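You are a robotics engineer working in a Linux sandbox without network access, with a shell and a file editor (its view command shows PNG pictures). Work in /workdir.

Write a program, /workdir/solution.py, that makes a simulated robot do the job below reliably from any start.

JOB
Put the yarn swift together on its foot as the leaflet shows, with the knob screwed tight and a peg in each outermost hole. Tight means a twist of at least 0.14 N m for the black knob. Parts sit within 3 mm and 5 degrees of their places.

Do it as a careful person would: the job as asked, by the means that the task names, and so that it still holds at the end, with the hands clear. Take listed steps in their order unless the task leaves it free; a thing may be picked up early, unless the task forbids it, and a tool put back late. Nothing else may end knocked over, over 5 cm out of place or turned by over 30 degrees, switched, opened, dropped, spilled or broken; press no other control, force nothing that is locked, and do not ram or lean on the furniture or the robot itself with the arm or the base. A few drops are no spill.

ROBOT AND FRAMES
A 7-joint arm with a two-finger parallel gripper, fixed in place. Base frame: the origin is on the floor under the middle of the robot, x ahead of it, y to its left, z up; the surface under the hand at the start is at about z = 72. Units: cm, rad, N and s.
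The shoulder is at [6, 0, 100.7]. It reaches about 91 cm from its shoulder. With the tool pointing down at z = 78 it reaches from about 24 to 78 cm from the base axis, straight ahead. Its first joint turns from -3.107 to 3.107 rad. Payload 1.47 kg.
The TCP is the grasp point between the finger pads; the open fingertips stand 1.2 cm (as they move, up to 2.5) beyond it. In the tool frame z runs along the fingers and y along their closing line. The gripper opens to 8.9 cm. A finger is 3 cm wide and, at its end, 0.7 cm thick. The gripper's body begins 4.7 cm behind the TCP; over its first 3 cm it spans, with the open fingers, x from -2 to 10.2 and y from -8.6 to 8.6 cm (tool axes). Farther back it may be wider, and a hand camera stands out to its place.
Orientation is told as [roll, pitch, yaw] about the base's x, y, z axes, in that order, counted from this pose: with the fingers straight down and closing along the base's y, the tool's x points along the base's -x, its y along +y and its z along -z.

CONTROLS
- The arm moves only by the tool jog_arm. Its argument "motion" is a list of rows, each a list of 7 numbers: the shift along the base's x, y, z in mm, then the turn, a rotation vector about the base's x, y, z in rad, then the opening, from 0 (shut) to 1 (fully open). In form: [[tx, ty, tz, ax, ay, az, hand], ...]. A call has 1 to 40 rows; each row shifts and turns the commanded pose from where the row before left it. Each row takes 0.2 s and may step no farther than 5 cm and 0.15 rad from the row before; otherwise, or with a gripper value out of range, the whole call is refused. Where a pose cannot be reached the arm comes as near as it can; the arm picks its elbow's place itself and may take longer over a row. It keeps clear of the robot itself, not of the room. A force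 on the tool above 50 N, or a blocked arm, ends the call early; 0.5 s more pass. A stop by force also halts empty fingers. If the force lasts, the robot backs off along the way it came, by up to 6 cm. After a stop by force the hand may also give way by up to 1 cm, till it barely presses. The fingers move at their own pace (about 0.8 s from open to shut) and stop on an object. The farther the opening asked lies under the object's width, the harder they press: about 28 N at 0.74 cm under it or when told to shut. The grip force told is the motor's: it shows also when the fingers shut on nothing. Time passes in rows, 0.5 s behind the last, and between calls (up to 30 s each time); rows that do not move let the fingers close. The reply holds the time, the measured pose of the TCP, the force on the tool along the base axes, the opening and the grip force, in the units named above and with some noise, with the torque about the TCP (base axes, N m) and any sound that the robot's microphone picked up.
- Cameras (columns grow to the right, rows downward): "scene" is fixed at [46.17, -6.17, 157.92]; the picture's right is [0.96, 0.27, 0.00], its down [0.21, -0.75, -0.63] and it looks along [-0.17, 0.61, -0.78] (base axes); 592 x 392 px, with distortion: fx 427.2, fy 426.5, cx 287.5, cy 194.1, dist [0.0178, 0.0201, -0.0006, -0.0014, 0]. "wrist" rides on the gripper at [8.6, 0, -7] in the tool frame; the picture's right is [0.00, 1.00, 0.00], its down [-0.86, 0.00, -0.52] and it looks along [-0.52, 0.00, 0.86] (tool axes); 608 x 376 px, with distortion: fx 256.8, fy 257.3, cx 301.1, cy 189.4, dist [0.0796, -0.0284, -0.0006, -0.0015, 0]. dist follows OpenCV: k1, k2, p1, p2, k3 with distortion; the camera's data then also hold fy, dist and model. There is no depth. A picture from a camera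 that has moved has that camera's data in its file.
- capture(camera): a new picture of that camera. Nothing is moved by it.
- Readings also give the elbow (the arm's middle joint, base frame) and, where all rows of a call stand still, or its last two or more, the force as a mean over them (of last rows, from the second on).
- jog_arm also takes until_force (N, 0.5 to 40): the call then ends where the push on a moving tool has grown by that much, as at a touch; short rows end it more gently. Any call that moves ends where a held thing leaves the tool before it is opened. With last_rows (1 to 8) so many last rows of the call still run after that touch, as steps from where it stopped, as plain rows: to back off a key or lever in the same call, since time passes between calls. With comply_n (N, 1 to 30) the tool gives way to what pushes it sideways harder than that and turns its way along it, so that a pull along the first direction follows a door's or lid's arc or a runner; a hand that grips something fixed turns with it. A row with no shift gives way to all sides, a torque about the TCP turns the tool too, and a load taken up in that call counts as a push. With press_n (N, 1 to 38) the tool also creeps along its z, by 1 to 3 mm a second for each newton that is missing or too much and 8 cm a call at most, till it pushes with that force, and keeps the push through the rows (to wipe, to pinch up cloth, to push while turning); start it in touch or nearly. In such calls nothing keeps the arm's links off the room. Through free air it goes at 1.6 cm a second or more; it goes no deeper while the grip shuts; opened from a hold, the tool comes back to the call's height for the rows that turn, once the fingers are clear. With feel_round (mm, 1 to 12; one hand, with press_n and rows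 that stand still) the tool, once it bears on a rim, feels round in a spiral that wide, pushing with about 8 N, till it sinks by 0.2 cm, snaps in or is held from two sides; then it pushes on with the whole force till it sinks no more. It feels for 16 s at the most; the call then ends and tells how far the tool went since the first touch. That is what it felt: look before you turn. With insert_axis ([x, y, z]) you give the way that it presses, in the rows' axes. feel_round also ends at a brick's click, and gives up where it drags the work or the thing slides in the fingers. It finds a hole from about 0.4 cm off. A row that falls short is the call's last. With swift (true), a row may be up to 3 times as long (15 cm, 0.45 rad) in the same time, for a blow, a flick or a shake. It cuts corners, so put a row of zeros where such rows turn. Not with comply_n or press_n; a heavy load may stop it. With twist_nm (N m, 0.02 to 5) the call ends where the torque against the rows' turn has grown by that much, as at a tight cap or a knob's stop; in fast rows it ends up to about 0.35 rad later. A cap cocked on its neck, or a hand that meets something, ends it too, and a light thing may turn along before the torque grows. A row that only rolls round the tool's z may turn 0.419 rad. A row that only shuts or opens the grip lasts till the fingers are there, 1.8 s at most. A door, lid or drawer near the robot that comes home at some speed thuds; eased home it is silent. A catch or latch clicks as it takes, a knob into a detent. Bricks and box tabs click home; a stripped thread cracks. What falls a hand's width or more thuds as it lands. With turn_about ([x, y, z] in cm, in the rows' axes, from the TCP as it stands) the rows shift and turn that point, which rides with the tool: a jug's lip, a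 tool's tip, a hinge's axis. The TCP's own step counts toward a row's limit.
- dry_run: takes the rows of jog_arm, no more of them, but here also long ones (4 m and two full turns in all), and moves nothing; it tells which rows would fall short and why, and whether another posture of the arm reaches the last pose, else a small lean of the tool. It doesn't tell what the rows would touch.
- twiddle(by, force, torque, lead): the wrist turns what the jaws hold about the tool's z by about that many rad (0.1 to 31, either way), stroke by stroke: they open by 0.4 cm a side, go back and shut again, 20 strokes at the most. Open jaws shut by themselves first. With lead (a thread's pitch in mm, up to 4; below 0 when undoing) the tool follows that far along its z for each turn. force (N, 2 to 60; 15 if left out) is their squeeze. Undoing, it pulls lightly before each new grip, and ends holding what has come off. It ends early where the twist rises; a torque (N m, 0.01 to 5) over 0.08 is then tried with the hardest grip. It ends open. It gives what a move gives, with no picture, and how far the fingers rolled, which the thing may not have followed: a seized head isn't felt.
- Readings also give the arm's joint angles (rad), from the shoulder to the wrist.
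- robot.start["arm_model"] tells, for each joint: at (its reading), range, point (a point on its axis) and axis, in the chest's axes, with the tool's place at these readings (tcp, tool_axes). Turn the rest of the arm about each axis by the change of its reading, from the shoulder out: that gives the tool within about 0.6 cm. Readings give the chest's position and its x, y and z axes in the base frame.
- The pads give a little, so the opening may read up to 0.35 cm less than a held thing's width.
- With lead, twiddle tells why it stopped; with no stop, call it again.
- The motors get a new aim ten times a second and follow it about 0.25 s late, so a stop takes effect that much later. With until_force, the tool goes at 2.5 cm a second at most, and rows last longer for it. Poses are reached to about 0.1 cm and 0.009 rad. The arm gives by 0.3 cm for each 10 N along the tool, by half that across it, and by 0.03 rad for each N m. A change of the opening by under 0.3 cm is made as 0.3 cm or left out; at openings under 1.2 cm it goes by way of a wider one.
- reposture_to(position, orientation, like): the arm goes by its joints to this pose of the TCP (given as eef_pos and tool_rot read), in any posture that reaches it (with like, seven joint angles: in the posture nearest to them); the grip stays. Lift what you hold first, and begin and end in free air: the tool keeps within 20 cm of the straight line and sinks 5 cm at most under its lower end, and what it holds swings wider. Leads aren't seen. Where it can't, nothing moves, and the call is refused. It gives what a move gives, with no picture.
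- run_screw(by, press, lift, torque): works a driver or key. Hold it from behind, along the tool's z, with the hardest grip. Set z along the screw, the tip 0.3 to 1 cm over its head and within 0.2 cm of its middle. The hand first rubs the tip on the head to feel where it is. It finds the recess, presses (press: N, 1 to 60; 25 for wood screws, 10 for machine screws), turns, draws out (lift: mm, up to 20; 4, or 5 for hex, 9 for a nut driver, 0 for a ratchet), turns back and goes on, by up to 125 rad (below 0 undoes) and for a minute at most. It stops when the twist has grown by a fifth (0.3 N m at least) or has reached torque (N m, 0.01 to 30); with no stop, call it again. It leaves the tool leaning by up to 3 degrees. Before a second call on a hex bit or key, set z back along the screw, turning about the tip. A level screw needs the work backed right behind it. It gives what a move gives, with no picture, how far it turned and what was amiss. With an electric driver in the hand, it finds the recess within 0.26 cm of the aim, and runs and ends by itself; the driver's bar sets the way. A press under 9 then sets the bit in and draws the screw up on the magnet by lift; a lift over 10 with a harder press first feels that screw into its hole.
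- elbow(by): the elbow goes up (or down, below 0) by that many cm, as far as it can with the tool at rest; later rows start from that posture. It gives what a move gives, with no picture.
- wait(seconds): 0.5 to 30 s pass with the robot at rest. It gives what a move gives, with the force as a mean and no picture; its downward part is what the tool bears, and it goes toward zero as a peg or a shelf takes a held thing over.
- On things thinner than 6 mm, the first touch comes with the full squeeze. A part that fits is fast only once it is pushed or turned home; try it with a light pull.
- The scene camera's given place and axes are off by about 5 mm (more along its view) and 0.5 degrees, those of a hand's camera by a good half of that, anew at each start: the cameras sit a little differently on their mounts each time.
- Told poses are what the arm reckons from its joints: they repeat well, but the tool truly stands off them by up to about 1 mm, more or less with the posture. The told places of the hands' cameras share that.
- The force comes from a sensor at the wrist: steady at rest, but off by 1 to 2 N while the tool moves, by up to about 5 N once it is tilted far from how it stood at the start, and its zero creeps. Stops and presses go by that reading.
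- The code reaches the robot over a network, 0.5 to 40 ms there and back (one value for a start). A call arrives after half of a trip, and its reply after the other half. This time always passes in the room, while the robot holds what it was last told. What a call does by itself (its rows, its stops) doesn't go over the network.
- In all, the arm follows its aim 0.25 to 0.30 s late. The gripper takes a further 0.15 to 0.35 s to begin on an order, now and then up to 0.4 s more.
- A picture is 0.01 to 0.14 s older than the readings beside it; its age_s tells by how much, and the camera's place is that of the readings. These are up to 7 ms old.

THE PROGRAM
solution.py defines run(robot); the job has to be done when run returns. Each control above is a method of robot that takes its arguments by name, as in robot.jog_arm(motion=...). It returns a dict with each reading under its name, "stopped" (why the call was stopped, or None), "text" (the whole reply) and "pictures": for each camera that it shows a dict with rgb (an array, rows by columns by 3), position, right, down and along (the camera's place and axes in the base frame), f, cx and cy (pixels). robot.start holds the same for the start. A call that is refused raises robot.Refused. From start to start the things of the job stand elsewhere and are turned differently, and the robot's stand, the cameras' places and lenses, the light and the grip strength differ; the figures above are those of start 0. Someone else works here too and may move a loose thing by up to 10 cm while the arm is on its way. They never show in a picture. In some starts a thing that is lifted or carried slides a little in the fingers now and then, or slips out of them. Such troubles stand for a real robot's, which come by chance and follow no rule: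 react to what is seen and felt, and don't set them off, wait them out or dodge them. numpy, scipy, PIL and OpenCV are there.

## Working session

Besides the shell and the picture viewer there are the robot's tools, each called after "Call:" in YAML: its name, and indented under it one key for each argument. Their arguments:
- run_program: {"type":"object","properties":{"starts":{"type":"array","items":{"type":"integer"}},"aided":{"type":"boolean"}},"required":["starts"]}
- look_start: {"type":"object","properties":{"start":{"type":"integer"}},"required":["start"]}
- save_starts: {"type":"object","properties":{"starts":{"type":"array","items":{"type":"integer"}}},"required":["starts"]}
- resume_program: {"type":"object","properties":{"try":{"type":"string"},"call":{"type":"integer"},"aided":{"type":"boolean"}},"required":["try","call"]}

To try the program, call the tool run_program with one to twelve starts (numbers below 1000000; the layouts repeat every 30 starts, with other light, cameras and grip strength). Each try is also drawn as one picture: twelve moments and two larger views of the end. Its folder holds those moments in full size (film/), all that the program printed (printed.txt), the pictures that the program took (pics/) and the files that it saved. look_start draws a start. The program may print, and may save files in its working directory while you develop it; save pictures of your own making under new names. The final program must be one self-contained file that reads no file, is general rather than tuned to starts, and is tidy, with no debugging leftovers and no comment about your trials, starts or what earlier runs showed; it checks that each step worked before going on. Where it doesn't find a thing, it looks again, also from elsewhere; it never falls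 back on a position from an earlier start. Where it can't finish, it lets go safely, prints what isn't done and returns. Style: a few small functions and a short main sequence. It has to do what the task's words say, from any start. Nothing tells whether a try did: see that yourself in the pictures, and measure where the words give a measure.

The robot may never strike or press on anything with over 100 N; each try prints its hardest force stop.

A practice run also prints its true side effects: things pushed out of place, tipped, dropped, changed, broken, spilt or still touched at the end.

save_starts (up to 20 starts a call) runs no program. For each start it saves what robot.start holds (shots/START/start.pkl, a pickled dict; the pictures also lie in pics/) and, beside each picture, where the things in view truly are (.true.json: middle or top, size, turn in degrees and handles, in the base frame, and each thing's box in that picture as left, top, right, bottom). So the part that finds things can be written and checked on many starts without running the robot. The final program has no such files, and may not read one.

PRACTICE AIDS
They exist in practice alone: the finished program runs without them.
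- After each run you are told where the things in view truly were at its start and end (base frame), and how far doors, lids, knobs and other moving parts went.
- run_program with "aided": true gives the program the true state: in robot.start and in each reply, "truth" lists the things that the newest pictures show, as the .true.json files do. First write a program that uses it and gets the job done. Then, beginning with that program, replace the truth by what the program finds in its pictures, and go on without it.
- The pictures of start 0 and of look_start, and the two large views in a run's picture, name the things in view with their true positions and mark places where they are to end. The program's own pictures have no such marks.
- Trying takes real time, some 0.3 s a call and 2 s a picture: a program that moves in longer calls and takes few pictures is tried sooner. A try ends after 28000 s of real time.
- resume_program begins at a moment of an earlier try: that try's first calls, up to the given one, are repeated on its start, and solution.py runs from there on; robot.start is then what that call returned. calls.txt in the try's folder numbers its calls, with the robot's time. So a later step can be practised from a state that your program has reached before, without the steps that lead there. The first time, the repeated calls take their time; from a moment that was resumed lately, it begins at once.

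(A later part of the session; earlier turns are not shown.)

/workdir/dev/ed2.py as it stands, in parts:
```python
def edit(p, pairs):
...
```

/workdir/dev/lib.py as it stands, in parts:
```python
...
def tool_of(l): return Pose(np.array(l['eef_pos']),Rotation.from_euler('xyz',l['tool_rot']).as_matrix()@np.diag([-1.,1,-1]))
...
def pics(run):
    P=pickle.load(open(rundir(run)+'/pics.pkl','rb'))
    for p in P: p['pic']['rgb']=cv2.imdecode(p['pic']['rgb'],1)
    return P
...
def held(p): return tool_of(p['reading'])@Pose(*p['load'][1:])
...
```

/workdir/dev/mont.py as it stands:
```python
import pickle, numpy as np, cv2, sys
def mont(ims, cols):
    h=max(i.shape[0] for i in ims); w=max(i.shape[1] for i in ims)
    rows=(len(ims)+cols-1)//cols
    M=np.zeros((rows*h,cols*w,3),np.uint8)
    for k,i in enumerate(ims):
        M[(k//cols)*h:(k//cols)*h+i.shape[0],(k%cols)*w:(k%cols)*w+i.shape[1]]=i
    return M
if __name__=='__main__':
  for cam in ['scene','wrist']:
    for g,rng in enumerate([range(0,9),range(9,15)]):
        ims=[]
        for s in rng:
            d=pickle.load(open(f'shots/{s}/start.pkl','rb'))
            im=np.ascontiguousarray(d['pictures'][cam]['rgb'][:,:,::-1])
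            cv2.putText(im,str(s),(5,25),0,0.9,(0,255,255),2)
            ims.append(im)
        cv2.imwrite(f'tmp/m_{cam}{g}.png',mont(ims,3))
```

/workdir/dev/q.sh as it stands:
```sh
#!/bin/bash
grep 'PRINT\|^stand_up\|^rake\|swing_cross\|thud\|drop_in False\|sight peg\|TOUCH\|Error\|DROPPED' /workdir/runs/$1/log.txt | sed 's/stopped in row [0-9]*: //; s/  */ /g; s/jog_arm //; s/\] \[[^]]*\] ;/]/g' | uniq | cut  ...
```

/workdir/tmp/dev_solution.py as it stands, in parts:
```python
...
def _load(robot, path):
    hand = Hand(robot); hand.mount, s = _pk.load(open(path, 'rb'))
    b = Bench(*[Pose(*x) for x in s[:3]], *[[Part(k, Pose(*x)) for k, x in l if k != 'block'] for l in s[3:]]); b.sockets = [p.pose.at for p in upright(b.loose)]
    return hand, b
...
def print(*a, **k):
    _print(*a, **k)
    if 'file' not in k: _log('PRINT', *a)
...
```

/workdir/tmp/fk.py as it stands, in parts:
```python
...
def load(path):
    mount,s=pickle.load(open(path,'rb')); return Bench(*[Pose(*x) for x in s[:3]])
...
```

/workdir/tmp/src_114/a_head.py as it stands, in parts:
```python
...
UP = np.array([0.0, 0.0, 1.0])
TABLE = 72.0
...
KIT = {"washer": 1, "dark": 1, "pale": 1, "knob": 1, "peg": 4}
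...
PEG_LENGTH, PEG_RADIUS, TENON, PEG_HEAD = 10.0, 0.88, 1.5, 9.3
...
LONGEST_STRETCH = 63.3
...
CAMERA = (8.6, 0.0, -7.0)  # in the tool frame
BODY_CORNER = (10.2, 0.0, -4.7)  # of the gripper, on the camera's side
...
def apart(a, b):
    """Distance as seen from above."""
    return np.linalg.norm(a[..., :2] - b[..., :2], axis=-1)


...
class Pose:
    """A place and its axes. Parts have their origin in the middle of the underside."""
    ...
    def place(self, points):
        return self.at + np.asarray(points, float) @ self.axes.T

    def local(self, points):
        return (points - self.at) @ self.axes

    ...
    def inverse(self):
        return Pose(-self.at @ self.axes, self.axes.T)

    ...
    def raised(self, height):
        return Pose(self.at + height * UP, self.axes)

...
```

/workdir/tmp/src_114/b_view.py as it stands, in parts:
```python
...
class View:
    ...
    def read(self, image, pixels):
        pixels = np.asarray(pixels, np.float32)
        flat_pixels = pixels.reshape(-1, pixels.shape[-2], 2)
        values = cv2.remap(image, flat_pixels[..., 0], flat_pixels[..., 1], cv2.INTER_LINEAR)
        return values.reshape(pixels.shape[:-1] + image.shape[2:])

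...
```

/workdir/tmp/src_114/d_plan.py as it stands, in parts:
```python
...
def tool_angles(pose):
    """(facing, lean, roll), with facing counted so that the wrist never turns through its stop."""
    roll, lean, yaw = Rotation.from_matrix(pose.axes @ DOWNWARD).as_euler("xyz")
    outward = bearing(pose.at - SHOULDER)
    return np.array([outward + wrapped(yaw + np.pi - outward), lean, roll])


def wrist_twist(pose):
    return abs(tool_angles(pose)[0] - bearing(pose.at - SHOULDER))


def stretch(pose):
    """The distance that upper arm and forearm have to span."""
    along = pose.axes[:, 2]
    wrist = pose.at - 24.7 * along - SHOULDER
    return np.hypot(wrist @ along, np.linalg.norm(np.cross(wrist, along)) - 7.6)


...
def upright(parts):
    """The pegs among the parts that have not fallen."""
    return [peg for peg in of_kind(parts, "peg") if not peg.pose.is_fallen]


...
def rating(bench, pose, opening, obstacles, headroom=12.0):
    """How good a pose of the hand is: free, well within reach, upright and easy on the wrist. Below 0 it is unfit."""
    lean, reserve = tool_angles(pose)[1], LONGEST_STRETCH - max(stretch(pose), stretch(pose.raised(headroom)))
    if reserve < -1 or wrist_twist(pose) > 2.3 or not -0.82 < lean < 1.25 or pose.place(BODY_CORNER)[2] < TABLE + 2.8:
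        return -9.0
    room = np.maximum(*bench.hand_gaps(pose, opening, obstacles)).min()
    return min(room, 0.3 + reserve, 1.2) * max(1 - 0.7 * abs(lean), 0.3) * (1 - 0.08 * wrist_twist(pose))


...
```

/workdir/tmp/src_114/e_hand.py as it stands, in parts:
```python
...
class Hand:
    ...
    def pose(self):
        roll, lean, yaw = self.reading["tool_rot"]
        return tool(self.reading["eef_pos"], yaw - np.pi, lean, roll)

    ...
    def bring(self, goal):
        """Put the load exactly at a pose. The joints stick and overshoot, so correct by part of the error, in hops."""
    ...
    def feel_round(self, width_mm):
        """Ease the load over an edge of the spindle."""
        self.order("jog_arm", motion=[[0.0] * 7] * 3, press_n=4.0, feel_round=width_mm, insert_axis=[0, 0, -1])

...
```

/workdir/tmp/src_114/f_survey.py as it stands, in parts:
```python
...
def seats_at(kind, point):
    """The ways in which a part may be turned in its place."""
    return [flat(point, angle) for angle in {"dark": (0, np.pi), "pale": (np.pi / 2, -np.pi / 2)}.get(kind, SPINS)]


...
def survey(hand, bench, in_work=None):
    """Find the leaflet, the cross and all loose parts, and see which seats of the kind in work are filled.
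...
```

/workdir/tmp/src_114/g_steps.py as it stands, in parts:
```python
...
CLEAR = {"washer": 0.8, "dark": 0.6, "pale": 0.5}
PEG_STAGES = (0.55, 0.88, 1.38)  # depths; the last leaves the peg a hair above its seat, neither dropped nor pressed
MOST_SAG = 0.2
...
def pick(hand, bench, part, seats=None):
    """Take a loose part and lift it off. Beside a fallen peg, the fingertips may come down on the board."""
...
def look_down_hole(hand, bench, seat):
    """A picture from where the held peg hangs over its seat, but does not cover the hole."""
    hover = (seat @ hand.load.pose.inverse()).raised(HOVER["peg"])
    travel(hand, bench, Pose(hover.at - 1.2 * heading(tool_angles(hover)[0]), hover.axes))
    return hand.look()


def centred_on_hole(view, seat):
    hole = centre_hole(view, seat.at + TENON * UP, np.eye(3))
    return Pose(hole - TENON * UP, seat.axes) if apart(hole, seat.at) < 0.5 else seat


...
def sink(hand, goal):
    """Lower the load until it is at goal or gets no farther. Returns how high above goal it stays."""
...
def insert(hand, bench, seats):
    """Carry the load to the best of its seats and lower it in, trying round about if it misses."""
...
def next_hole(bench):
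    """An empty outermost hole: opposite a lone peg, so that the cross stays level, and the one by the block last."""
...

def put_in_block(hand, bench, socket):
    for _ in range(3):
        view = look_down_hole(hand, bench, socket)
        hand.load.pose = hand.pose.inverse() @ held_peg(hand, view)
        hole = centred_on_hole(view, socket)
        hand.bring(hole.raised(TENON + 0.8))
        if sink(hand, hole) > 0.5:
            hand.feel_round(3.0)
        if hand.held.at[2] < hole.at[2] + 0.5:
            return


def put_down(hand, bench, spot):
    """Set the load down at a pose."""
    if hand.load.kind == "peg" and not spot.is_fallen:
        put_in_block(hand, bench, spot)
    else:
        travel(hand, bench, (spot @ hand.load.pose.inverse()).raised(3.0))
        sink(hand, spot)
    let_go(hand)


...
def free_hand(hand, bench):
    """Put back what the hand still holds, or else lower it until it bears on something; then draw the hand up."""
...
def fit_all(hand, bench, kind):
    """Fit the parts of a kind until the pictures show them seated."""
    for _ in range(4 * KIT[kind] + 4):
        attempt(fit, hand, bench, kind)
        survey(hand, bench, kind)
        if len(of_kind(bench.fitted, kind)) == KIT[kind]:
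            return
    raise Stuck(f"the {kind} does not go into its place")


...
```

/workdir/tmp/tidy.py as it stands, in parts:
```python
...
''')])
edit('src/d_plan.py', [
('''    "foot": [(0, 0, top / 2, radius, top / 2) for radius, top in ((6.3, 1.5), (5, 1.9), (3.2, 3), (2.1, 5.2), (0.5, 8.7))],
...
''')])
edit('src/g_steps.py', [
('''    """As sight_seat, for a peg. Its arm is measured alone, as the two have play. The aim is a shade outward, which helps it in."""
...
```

```bash
cd /workdir && grep -A22 '^stand_up' runs/119_start452/log.txt | grep 'stand_up\|grip \|jog_arm\|best_way\|views 2' | sed 's/stopped in row//; s/  */ /g; s/ang [-0-9.]* //' | cut -c1-150; python - <<'E'
import glob,re,collections
C=collections.Counter()
for f in sorted(glob.glob('/workdir/runs/0[789]*/log.txt')+glob.glob('/workdir/runs/1*/log.txt')):
    t=open(f).read()
    for m in re.finditer(r'PRINT the peg has slid.*?let_go peg \[(.*?)\]',t,re.S):
        n=m[0].count('centred_on_hole'); z=float(m[1].split()[2]); C[n,z<73.0]+=1
        if n>1: print(f[14:-8],n,z,end='; ')
print(C)
E
```

```text
stand_up peg
 measure peg [44.03 32.46 72.9 ] tilt 89.9 moved [ 0.03 -0. -0.15] share 0.98 views 2 | err [-0.01 0. 0.01] truetilt 90
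 measure peg [34.68 28.73 72.93] tilt 90.1 moved [-0.05 0.01 -0.11] share 0.68 views 2 | err [-0.07 -0.03 0.02] truetilt 90
 grip 1.16 lean 0.0 h 9.3
 [407] jog_arm t=1030.5 [35.5, 28.95, 74.66] F [-0.6, -0.2, -0.2] w 2.81 
 best_way (array([10.71, 53.17, 74.63]), array([-0.66, 0. , 0. ]))
 [410] jog_arm t=1037.4 [10.76, 53.17, 83.82] F [-0.3, -0.3, 0.1] w 0.0 15: the held thing left the tool 
stand_up peg
 measure peg [12.59 52.15 72.92] tilt 90.2 moved [ 0.03 0.01 -0.07] share 1.00 views 2 | err [0.1 0. 0.01] truetilt 90
 measure peg [21.07 46.26 72.89] tilt 89.7 moved [ 0.28 -0.19 -0.1 ] share 0.86 views 2 | err [ 0.36 -0.19 0.01] truetilt 90
 grip 1.09 lean 0.0 h 1.7
 [435] jog_arm t=1105.3 [14.01, 51.23, 74.8] F [-0.3, -0.2, -0.4] w 2.81 
 best_way (array([17.93, 47.62, 74.77]), array([-0.96, 0. , 0. ]))
 [439] jog_arm t=1122.3 [17.89, 47.58, 74.78] F [-0.4, -0.4, 0.1] w 1.77 
stand_up peg
 measure peg [18.82 46.25 72.93] tilt 90.2 moved [-0.02 -0.03 -0.24] share 1.00 views 2 | err [-0.02 -0.03 0.01] truetilt 90
 measure peg [13. 54.72 72.9 ] tilt 90.0 moved [-0.16 0.21 -0.14] share 0.76 views 2 | err [-0.17 0.2 0. ] truetilt 90
 grip 0.81 lean -0.4 h 9.6
 [457] jog_arm t=1169.7 [13.4, 53.99, 75.2] F [0.0, -0.5, -0.3] w 2.75 
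 [459] jog_arm t=1173.2 [13.37, 54.03, 78.17] F [-0.1, -0.7, -0.4] w 0.0 6: the held thing left the tool 
stand_up peg
 measure peg [18.2 47.41 72.92] tilt 90.2 moved [-0.02 -0.01 -0.26] share 1.00 views 2 | err [-0.01 -0.02 -0. ] truetilt 90
 measure peg [12.23 55.77 72.87] tilt 89.8 moved [-0.17 0.22 -0.2 ] share 0.74 views 2 | err [-0.17 0.2 -0.01] truetilt 90
 grip 0.81 lean -0.4 h 9.6
 [474] jog_arm t=1210.5 [12.68, 55.24, 75.14] F [-0.1, -0.4, -0.3] w 2.84 
 [476] jog_arm t=1213.9 [12.69, 55.29, 78.11] F [-0.3, -0.5, -0.4] w 0.0 6: the held thing left the tool 
stand_up peg
 measure peg [17.69 48. 72.97] tilt 90.2 moved [-0.03 -0. -0.21] share 1.00 views 2 | err [-0.02 0.03 0.05] truetilt 90
 measure peg [11.8 56.63 72.9 ] tilt 89.5 moved [-0.25 0.4 -0.14] share 0.76 views 2 | err [-0.28 0.41 0.05] truetilt 90
 grip 0.81 lean -0.4 h 9.6
 [491] jog_arm t=1250.8 [12.23, 55.89, 75.2] F [-0.4, -0.5, -0.4] w 2.81 
 best_way (array([61.79, 38.15, 82.09]), array([1.22, 1.17, 0. ]))
 [504] jog_arm t=1279.7 [61.79, 38.21, 82.15] F [0.2, 0.7, 0.3] w 1.77 18: TOUCH 
stand_up peg
 measure peg [31.31 63.98 72.88] tilt 90.0 moved [ 0.02 0.02 -0.13] share 1.00 views 2 | err [ 0.06 -0.05 -0.02] truetilt 90
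 measure peg [24.04 56.76 72.89] tilt 90.2 moved [-0.16 -0.14 -0.09] share 0.83 views 2 | err [-0.1 -0.22 -0.02] truetilt 90
 grip 1.16 lean 0.0 h 1.7
 [654] jog_arm t=1615.4 [30.14, 62.85, 74.76] F [-0.5, -0.3, -0.3] w 2.84 
 best_way (array([18.05, 41.78, 74.75]), array([-0.97, -0. , 0. ]))
 [657] jog_arm t=1620.4 [30.13, 62.81, 89.54] F [-0.5, -0.5, -0.2] w 0.0 5: the held thing left the tool 
099_start81 2 72.41; 119_start420 3 73.36; 119_start420 3 73.97; Counter({(1, True): 47, (3, False): 2, (1, False): 1, (2, True): 1})
```

```bash
cd /workdir && sed -n '/\[225\] pic/,/let_go/p' runs/119_start420/log.txt | sed 's/stopped in row [0-9]*: //; s/  */ /g; s/ang [-0-9.]* //' | awk '/measure/{match($0,/share [0-9.]+/); s=substr($0,RSTART+6,4)+0; if(s<0.8) next} {print}' | cut -c1-150; cat > tmp/b420.py <<'E'
import sys; sys.path.insert(0,'dev')
from lib import *
P=pics('119_start420'); ims=[]
for i in (62,63,64,65):
    p=P[i]; print(i,[(t['centre'],t['tilt']) for t in p['truth'] if t['name']=='swift peg' and t['centre'][2]>79])
    ims.append(cv2.resize(np.ascontiguousarray(p['pic']['rgb'][90:330,200:400,::-1]),None,fx=1.5,fy=1.5,interpolation=cv2.INTER_CUBIC))
cv2.imwrite('tmp/b420.png',np.hstack(ims))
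E
python tmp/b420.py
```

```text
 [225] pic 62 [15.28, 42.74, 92.06] [-0.005, 0.002, -1.339]
 measure peg [14.95 42.57 83.15] tilt 2.4 moved [-0.3 -0.14 0.12] share 0.98 views 1 | err [ 0.05 -0.07 0.04] truetilt 2
 measure peg [15. 42.24 82.61] tilt 3.8 moved [-0.47 0.51 -0.41] share 0.99 views 1 | err [ 0.16 -0.66 -0.5 ] truetilt 2
PRINT the peg has slid in the fingers; looking again
put_down
 [227] pic 63 [53.26, 37.28, 85.86] [0.04, -0.05, 2.628]
 centred_on_hole [53.51 37.12 72.5 ] shift [0.03 0.04 0. ] False
 [230] jog_arm t=689.6 [53.67, 37.19, 82.99] F [-0.2, 0.2, -0.5] w 1.68 TOUCH 
 [231] jog_arm t=690.8 [53.67, 37.19, 82.99] F [0.3, 0.2, -0.2] w 1.68 TOUCH 
 [232] jog_arm t=707.9 [53.91, 37.13, 82.64] F [0.1, 0.9, 2.1] w 1.68 [0.21, -0.06, -0.35]
 [234] pic 64 [52.46, 37.65, 85.89] [0.045, 0.037, 2.639]
 centred_on_hole [53.5 37.12 72.5 ] shift [0.02 0.04 0. ] False
 [238] jog_arm t=720.5 [54.43, 36.76, 82.38] F [-0.2, 0.7, -0.2] w 1.64 TOUCH 
 [239] jog_arm t=721.6 [54.45, 36.76, 82.38] F [-0.2, 0.6, -0.2] w 1.64 TOUCH 
 [240] jog_arm t=738.8 [54.68, 36.55, 82.26] F [0.7, 1.7, 2.2] w 1.72 [0.2, -0.21, -0.12]
 [242] pic 65 [53.25, 37.21, 85.09] [-0.026, -0.032, 2.637]
 centred_on_hole [53.54 37.12 72.5 ] shift [0.05 0.04 0. ] False
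 [247] jog_arm t=753.1 [54.39, 36.72, 82.28] F [-0.1, 0.5, 0.0] w 1.64 TOUCH 
 [248] jog_arm t=754.2 [54.39, 36.72, 82.28] F [-0.1, 0.5, 0.1] w 1.64 TOUCH 
 [249] jog_arm t=771.3 [54.59, 36.66, 82.18] F [0.0, 1.8, 2.8] w 1.72 [0.18, -0.07, -0.09]
 let_go peg [53.8 37.1 73.36] F [0.0, 1.8, 2.8]
62 [([15.1, 42.7, 88.1], 2), ([27.0, 63.6, 83.0], 0), ([34.6, 32.0, 83.0], 0)]
63 [([53.0, 37.4, 81.9], 3), ([27.0, 63.6, 83.0], 0), ([34.6, 32.0, 83.0], 0)]
64 [([52.3, 37.5, 82.5], 4), ([27.0, 63.6, 83.0], 0), ([34.6, 32.0, 83.0], 0)]
65 [([53.0, 37.4, 81.8], 3), ([27.0, 63.6, 83.0], 0), ([34.6, 32.0, 83.0], 0)]
```

View /workdir/tmp/b420.png

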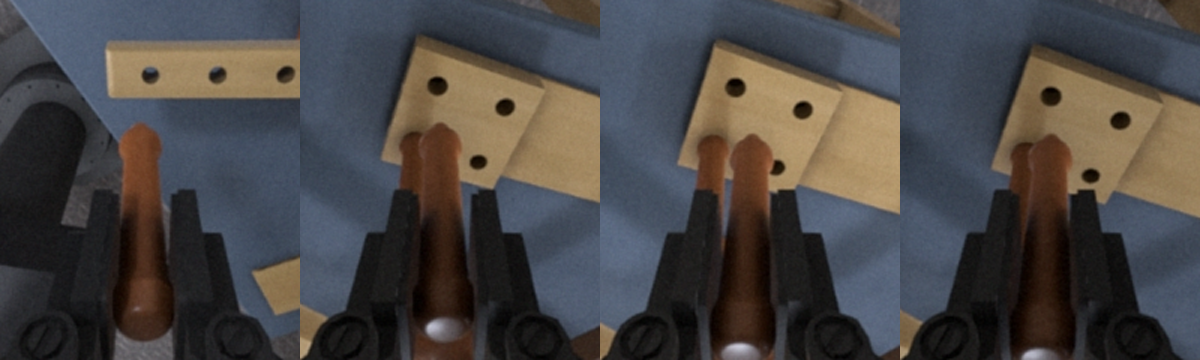

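```bash
cd /workdir && cat > tmp/b420.py <<'E'
import sys; sys.path.insert(0,'dev')
from lib import *
P=pics('119_start420')
for i in (62,63,64,65,72,73,74,75):
    p=P[i]; T=max((t for t in p['truth'] if t['name']=='swift peg' and apart(np.array(t['centre']),np.array(p['reading']['eef_pos']))<1.5),key=lambda t:t['centre'][2])
    tl=tool_of(p['reading']); print(i,'true centre in tool',tl.local(np.array(T['centre'])),'| believed before: centre',tl.local(held(p).place(5*UP)),'tip',p['load'][1], {k:T[k] for k in T if k in('axis','tilt')})
print(T)
E
python tmp/b420.py; sed -n '/\[227\] pic/,/\[230\]/p' runs/119_start420/log.txt | sed 's/  */ /g; s/ang [-0-9.]* //; s/measure peg//; s/views 1//' | cut -c1-130 | sed -n 2,9p
```

```text
62 true centre in tool [-0.01 -0.16  3.96] | believed before: centre [-0.04 -0.    5.04] tip [-0.05 -0.   10.04] {'tilt': 2}
63 true centre in tool [-0.09 -0.14  3.97] | believed before: centre [-0.68 -0.15  4.46] tip [-0.44 -0.34  9.45] {'tilt': 3}
64 true centre in tool [-0.19  0.06  3.39] | believed before: centre [-0.25 -0.13  4.63] tip [-0.41 -0.31  9.63] {'tilt': 4}
65 true centre in tool [-0.21  0.04  3.3 ] | believed before: centre [-0.85  0.17  3.88] tip [-0.69  0.36  8.87] {'tilt': 3}
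72 true centre in tool [ 0.02 -0.05  3.55] | believed before: centre [ 0.02 -0.    5.06] tip [-0.   -0.   10.06] {'tilt': 1}
73 true centre in tool [ 0.02 -0.1   3.56] | believed before: centre [ 0.07 -0.02  3.45] tip [ 0.06 -0.07  8.45] {'tilt': 1}
74 true centre in tool [-0.07  0.04  3.33] | believed before: centre [0.07 0.   3.46] tip [ 0.1  -0.04  8.46] {'tilt': 2}
75 true centre in tool [0.04 0.09 3.34] | believed before: centre [-0.01  0.16  3.32] tip [-0.05  0.25  8.32] {'tilt': 1}
{'name': 'swift peg', 'centre': [53.1, 37.0, 81.2], 'size': [1.8, 1.8, 10.0], 'yaw': -49.0, 'tilt': 1, 'foot_top_z': [76.2, 86.3]}
  [52.44 37.65 76.26] tilt 4.7 moved [-0.14 0.45 0.42] share 0.60  | err [-0.19 0.07 -0.66] truetilt 3
  [52.63 37.61 76.49] tilt 1.1 moved [ 0.18 -0.08 0.05] share 0.58  | err [-0.46 0.26 -0.41] truetilt 3
  [53.7 37.04 77. ] tilt 2.8 moved [0.18 0.32 0.21] share 0.35  | err [ 0.92 -0.47 0.1 ] truetilt 3
  [53.37 37.16 77.95] tilt 5.2 moved [-0.22 0.43 0.16] share 0.55  | err [ 0.78 -0.42 1.03] truetilt 3
  [53.93 36.89 79.06] tilt 1.9 moved [0.28 0.16 0.27] share 0.45  | err [ 1.08 -0.56 2.15] truetilt 3
  [54.35 36.65 79.81] tilt 0.9 moved [ 0.63 -0.1 0.02] share 0.56  | err [ 1.31 -0.68 2.9 ] truetilt 3
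  [53.8 36.94 80.7 ] tilt 3.6 moved [ 0.02 0.19 -0.08] share 0.41  | err [ 1.1 -0.54 3.79] truetilt 3
  [53.05 37.36 77.34] tilt 1.2 moved [0.4 0.15 0.5 ] share 0.67  | err [ 0.14 -0.07 0.44] truetilt 3
```

```bash
cd /workdir && python - <<'E'
import sys; sys.path.insert(0,'dev'); from ed2 import edit
edit('src/d_plan.py', [
("""    lean, reserve = tool_angles(pose)[1], LONGEST_STRETCH - max(stretch(pose), stretch(pose.raised(headroom)))
    if reserve < -1 or wrist_twist(pose) > 2.3 or not -0.82 < lean < 1.25 or pose.place(BODY_CORNER)[2] < TABLE + 2.8:
        return -9.0
""","""    lean, reserve = tool_angles(pose)[1], LONGEST_STRETCH - max(stretch(pose), stretch(pose.raised(headroom)))
    contorted = wrist_twist(pose) > 2.3 or not -0.82 < lean < 1.25 or pose.axes[2, 2] > 0
    if reserve < -1 or contorted or pose.place(BODY_CORNER)[2] < TABLE + 2.8:
        return -9.0
"""),
])
edit('src/g_steps.py', [
("(0.55, 0.88, 1.38)","(0.55, 0.9, 1.44)"),
(("def put_in_block(","def put_down("),'''def felt_tip(hand, z):
    """The peg's pose in the fingers, given that its tip bears on something at height z. The camera told its direction."""
    sight = hand.held.at - hand.pose.place(CAMERA)
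    return hand.pose.inverse() @ Pose(hand.held.at + sight * (z - hand.held.at[2]) / sight[2], hand.held.axes)


def put_in_block(hand, bench, spot):
    """Stand the peg in the block's hole at a spot. A miss tells how low the peg hangs, which mends the aim."""
    socket = next((Pose(hole, spot.axes) for hole in bench.sockets if apart(hole, spot.at) < 1.5), spot)
    for _ in range(3):
        view = look_down_hole(hand, bench, socket)
        hand.load.pose = hand.pose.inverse() @ held_peg(hand, view)
        hole = centred_on_hole(view, socket)
        hand.bring(hole.raised(TENON + 1.2))
        if sink(hand, hole) > 0.3:
            hand.load.pose = felt_tip(hand, hole.at[2] + TENON)
            hand.bring(hole.raised(TENON + 0.5))
            if sink(hand, hole) > 0.5:
                hand.feel_round(3.0)
        if hand.held.at[2] < hole.at[2] + 0.5:
            return


'''),
("range(4 * KIT[kind] + 4)","range(10 * KIT[kind])"),
])
E
awk 'length>120{print FILENAME": "FNR}' src/*.py
cat > tmp/add.py <<'E'
def _run(robot):
    global held_peg
    hand, bench = _load(robot, '/workdir/runs/119_start420/state_peg.pkl')
    survey(hand, bench, 'peg'); real = held_peg; rng = np.random.default_rng(1)
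    for i, dz in enumerate([0.5, -0.5, 0.9, -0.9, 0.3, -0.3, 0.7, -0.7, 1.2, 0.0, 0.4, -0.4]):
        peg = upright(bench.loose)[i % 4]; pick(hand, bench, peg, seats_at('peg', next_hole(bench)))
        def wrong(hand, view):
            p = real(hand, view); s = p.at - view.camera.at
            return Pose(p.at + s * dz / s[2] + [*rng.normal(0, .05, 2), 0], p.axes)
        held_peg = wrong; n0 = _S['n']; free_hand(hand, bench); held_peg = real
        T = hand.robot.capture(camera='wrist')['truth']; t = min((t for t in T if t['name'] == 'swift peg'), key=lambda t: apart(np.array(t['centre']), peg.pose.at))
        print(dz, 'calls', _S['n'] - n0, t['centre'], t['tilt']); bench.loose.insert(len(bench.loose), peg); bench.loose.sort(key=lambda p: p.pose.at[0])
        if abs(t['centre'][2] - 77.5) > .2: break
E
cat tmp/wraps.py >> tmp/add.py; dev/build.sh dev tmp/add.py
```

```text
src/g_steps.py: 327
1677 solution.py
```

Call:
resume_program:
  try: "119_start420"
  call: 149
  aided: true

```text
start 420: the program ran to its end; ended at 1299 s after 379 calls; force stops 0; side effects: sw peg0 on the floor; picture: runs/120_start420/film.png
truly, at the start (base frame, cm): brass washer middle [39.5, 27.6, 73.4], turned -49.0 degrees; dark swift arm middle [20.6, 54.2, 72.9], turned -18.0 degrees; pale swift arm middle [19.4, 80.5, 72.9], turned -40.0 degrees; swift peg middle [53.5, 37.2, 77.5], turned -49.0 degrees; swift peg middle [51.0, 40.1, 77.5], turned -49.0 degrees; swift peg middle [50.6, 34.7, 77.5], turned -49.0 degrees; swift peg middle [48.1, 37.6, 77.5], turned -49.0 degrees; black knob middle [24.1, 33.7, 73.0], turned 82.0 degrees
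truly, at the end (base frame, cm): dark swift arm middle [30.8, 47.8, 78.6], turned 13.0 degrees; pale swift arm middle [30.8, 47.8, 78.6], turned -76.0 degrees; swift peg middle [54.8, -13.6, 0.9], turned 158.0 degrees; swift peg middle [43.4, 47.2, 72.9], turned 118.0 degrees; swift peg middle [50.1, 34.3, 77.5], turned -54.0 degrees; swift peg middle [47.7, 37.2, 77.5], turned -49.0 degrees; black knob middle [30.8, 47.7, 80.6], turned -14.0 degrees; peg board middle [42.5, 30.1, 73.0], turned -49.0 degrees; leaflet middle [53.8, 63.0, 85.3], turned -43.0 degrees; light switch rocker middle [67.6, 64.7, 119.3], turned to 7.0 degrees (shut -7.0, open 7.0)
truly, parts that move: light switch rocker turns from -7 (shut) to 7 (open) degrees: 7 at the start, 7 to 7 on the way, 7 at the end
0.5 calls 16 [48.1, 37.6, 77.5] 0
-0.5 calls 16 [50.6, 34.8, 77.5] 0
0.9 calls 17 [50.9, 40.0, 77.5] 0
-0.9 calls 22 [53.5, 37.1, 77.5] 0
0.3 calls 28 [48.0, 37.6, 77.5] 0
-0.3 calls 9 [50.7, 34.7, 77.5] 0
0.7 calls 15 [50.9, 40.1, 77.5] 0
-0.7 calls 16 [53.4, 37.2, 77.5] 0
1.2 calls 16 [48.1, 37.6, 77.5] 0
0.0 calls 16 [50.5, 34.7, 77.5] 0
0.4 calls 43 [52.8, 37.0, 77.5] 0
-0.4 calls 51 [50.1, 34.3, 77.5] 0
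```

```bash
cd /workdir && cat tmp/src_098/*.py > solution.py
```

```text
(no output)
```

```bash
cd /workdir && wc -l src/*.py && cat tmp/add.py
```

```text
  177 src/a_head.py
  295 src/b_view.py
  109 src/c_find.py
  232 src/d_plan.py
  129 src/e_hand.py
  173 src/f_survey.py
  458 src/g_steps.py
 1573 total
def _run(robot):
    global held_peg
    hand, bench = _load(robot, '/workdir/runs/119_start420/state_peg.pkl')
    survey(hand, bench, 'peg'); real = held_peg; rng = np.random.default_rng(1)
    for i, dz in enumerate([0.5, -0.5, 0.9, -0.9, 0.3, -0.3, 0.7, -0.7, 1.2, 0.0, 0.4, -0.4]):
        peg = upright(bench.loose)[i % 4]; pick(hand, bench, peg, seats_at('peg', next_hole(bench)))
        def wrong(hand, view):
            p = real(hand, view); s = p.at - view.camera.at
            return Pose(p.at + s * dz / s[2] + [*rng.normal(0, .05, 2), 0], p.axes)
        held_peg = wrong; n0 = _S['n']; free_hand(hand, bench); held_peg = real
        T = hand.robot.capture(camera='wrist')['truth']; t = min((t for t in T if t['name'] == 'swift peg'), key=lambda t: apart(np.array(t['centre']), peg.pose.at))
        print(dz, 'calls', _S['n'] - n0, t['centre'], t['tilt']); bench.loose.insert(len(bench.loose), peg); bench.loose.sort(key=lambda p: p.pose.at[0])
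        if abs(t['centre'][2] - 77.5) > .2: break

_wrap('best_way', lambda r, *a: (r[0].at, tool_angles(r[0])))
_ap = approach
def approach(hand, bench, part, seats=None):
    r = _ap(hand, bench, part, seats)
    if part.pose.is_fallen: _log('    grip', np.round(rating(bench, r[0], 2.8, bench.obstacles(but=part)), 2), 'lean', np.round(tool_angles(r[0])[1], 1), 'h', np.round(part.pose.local(r[0].at)[2], 1))
    return r
```

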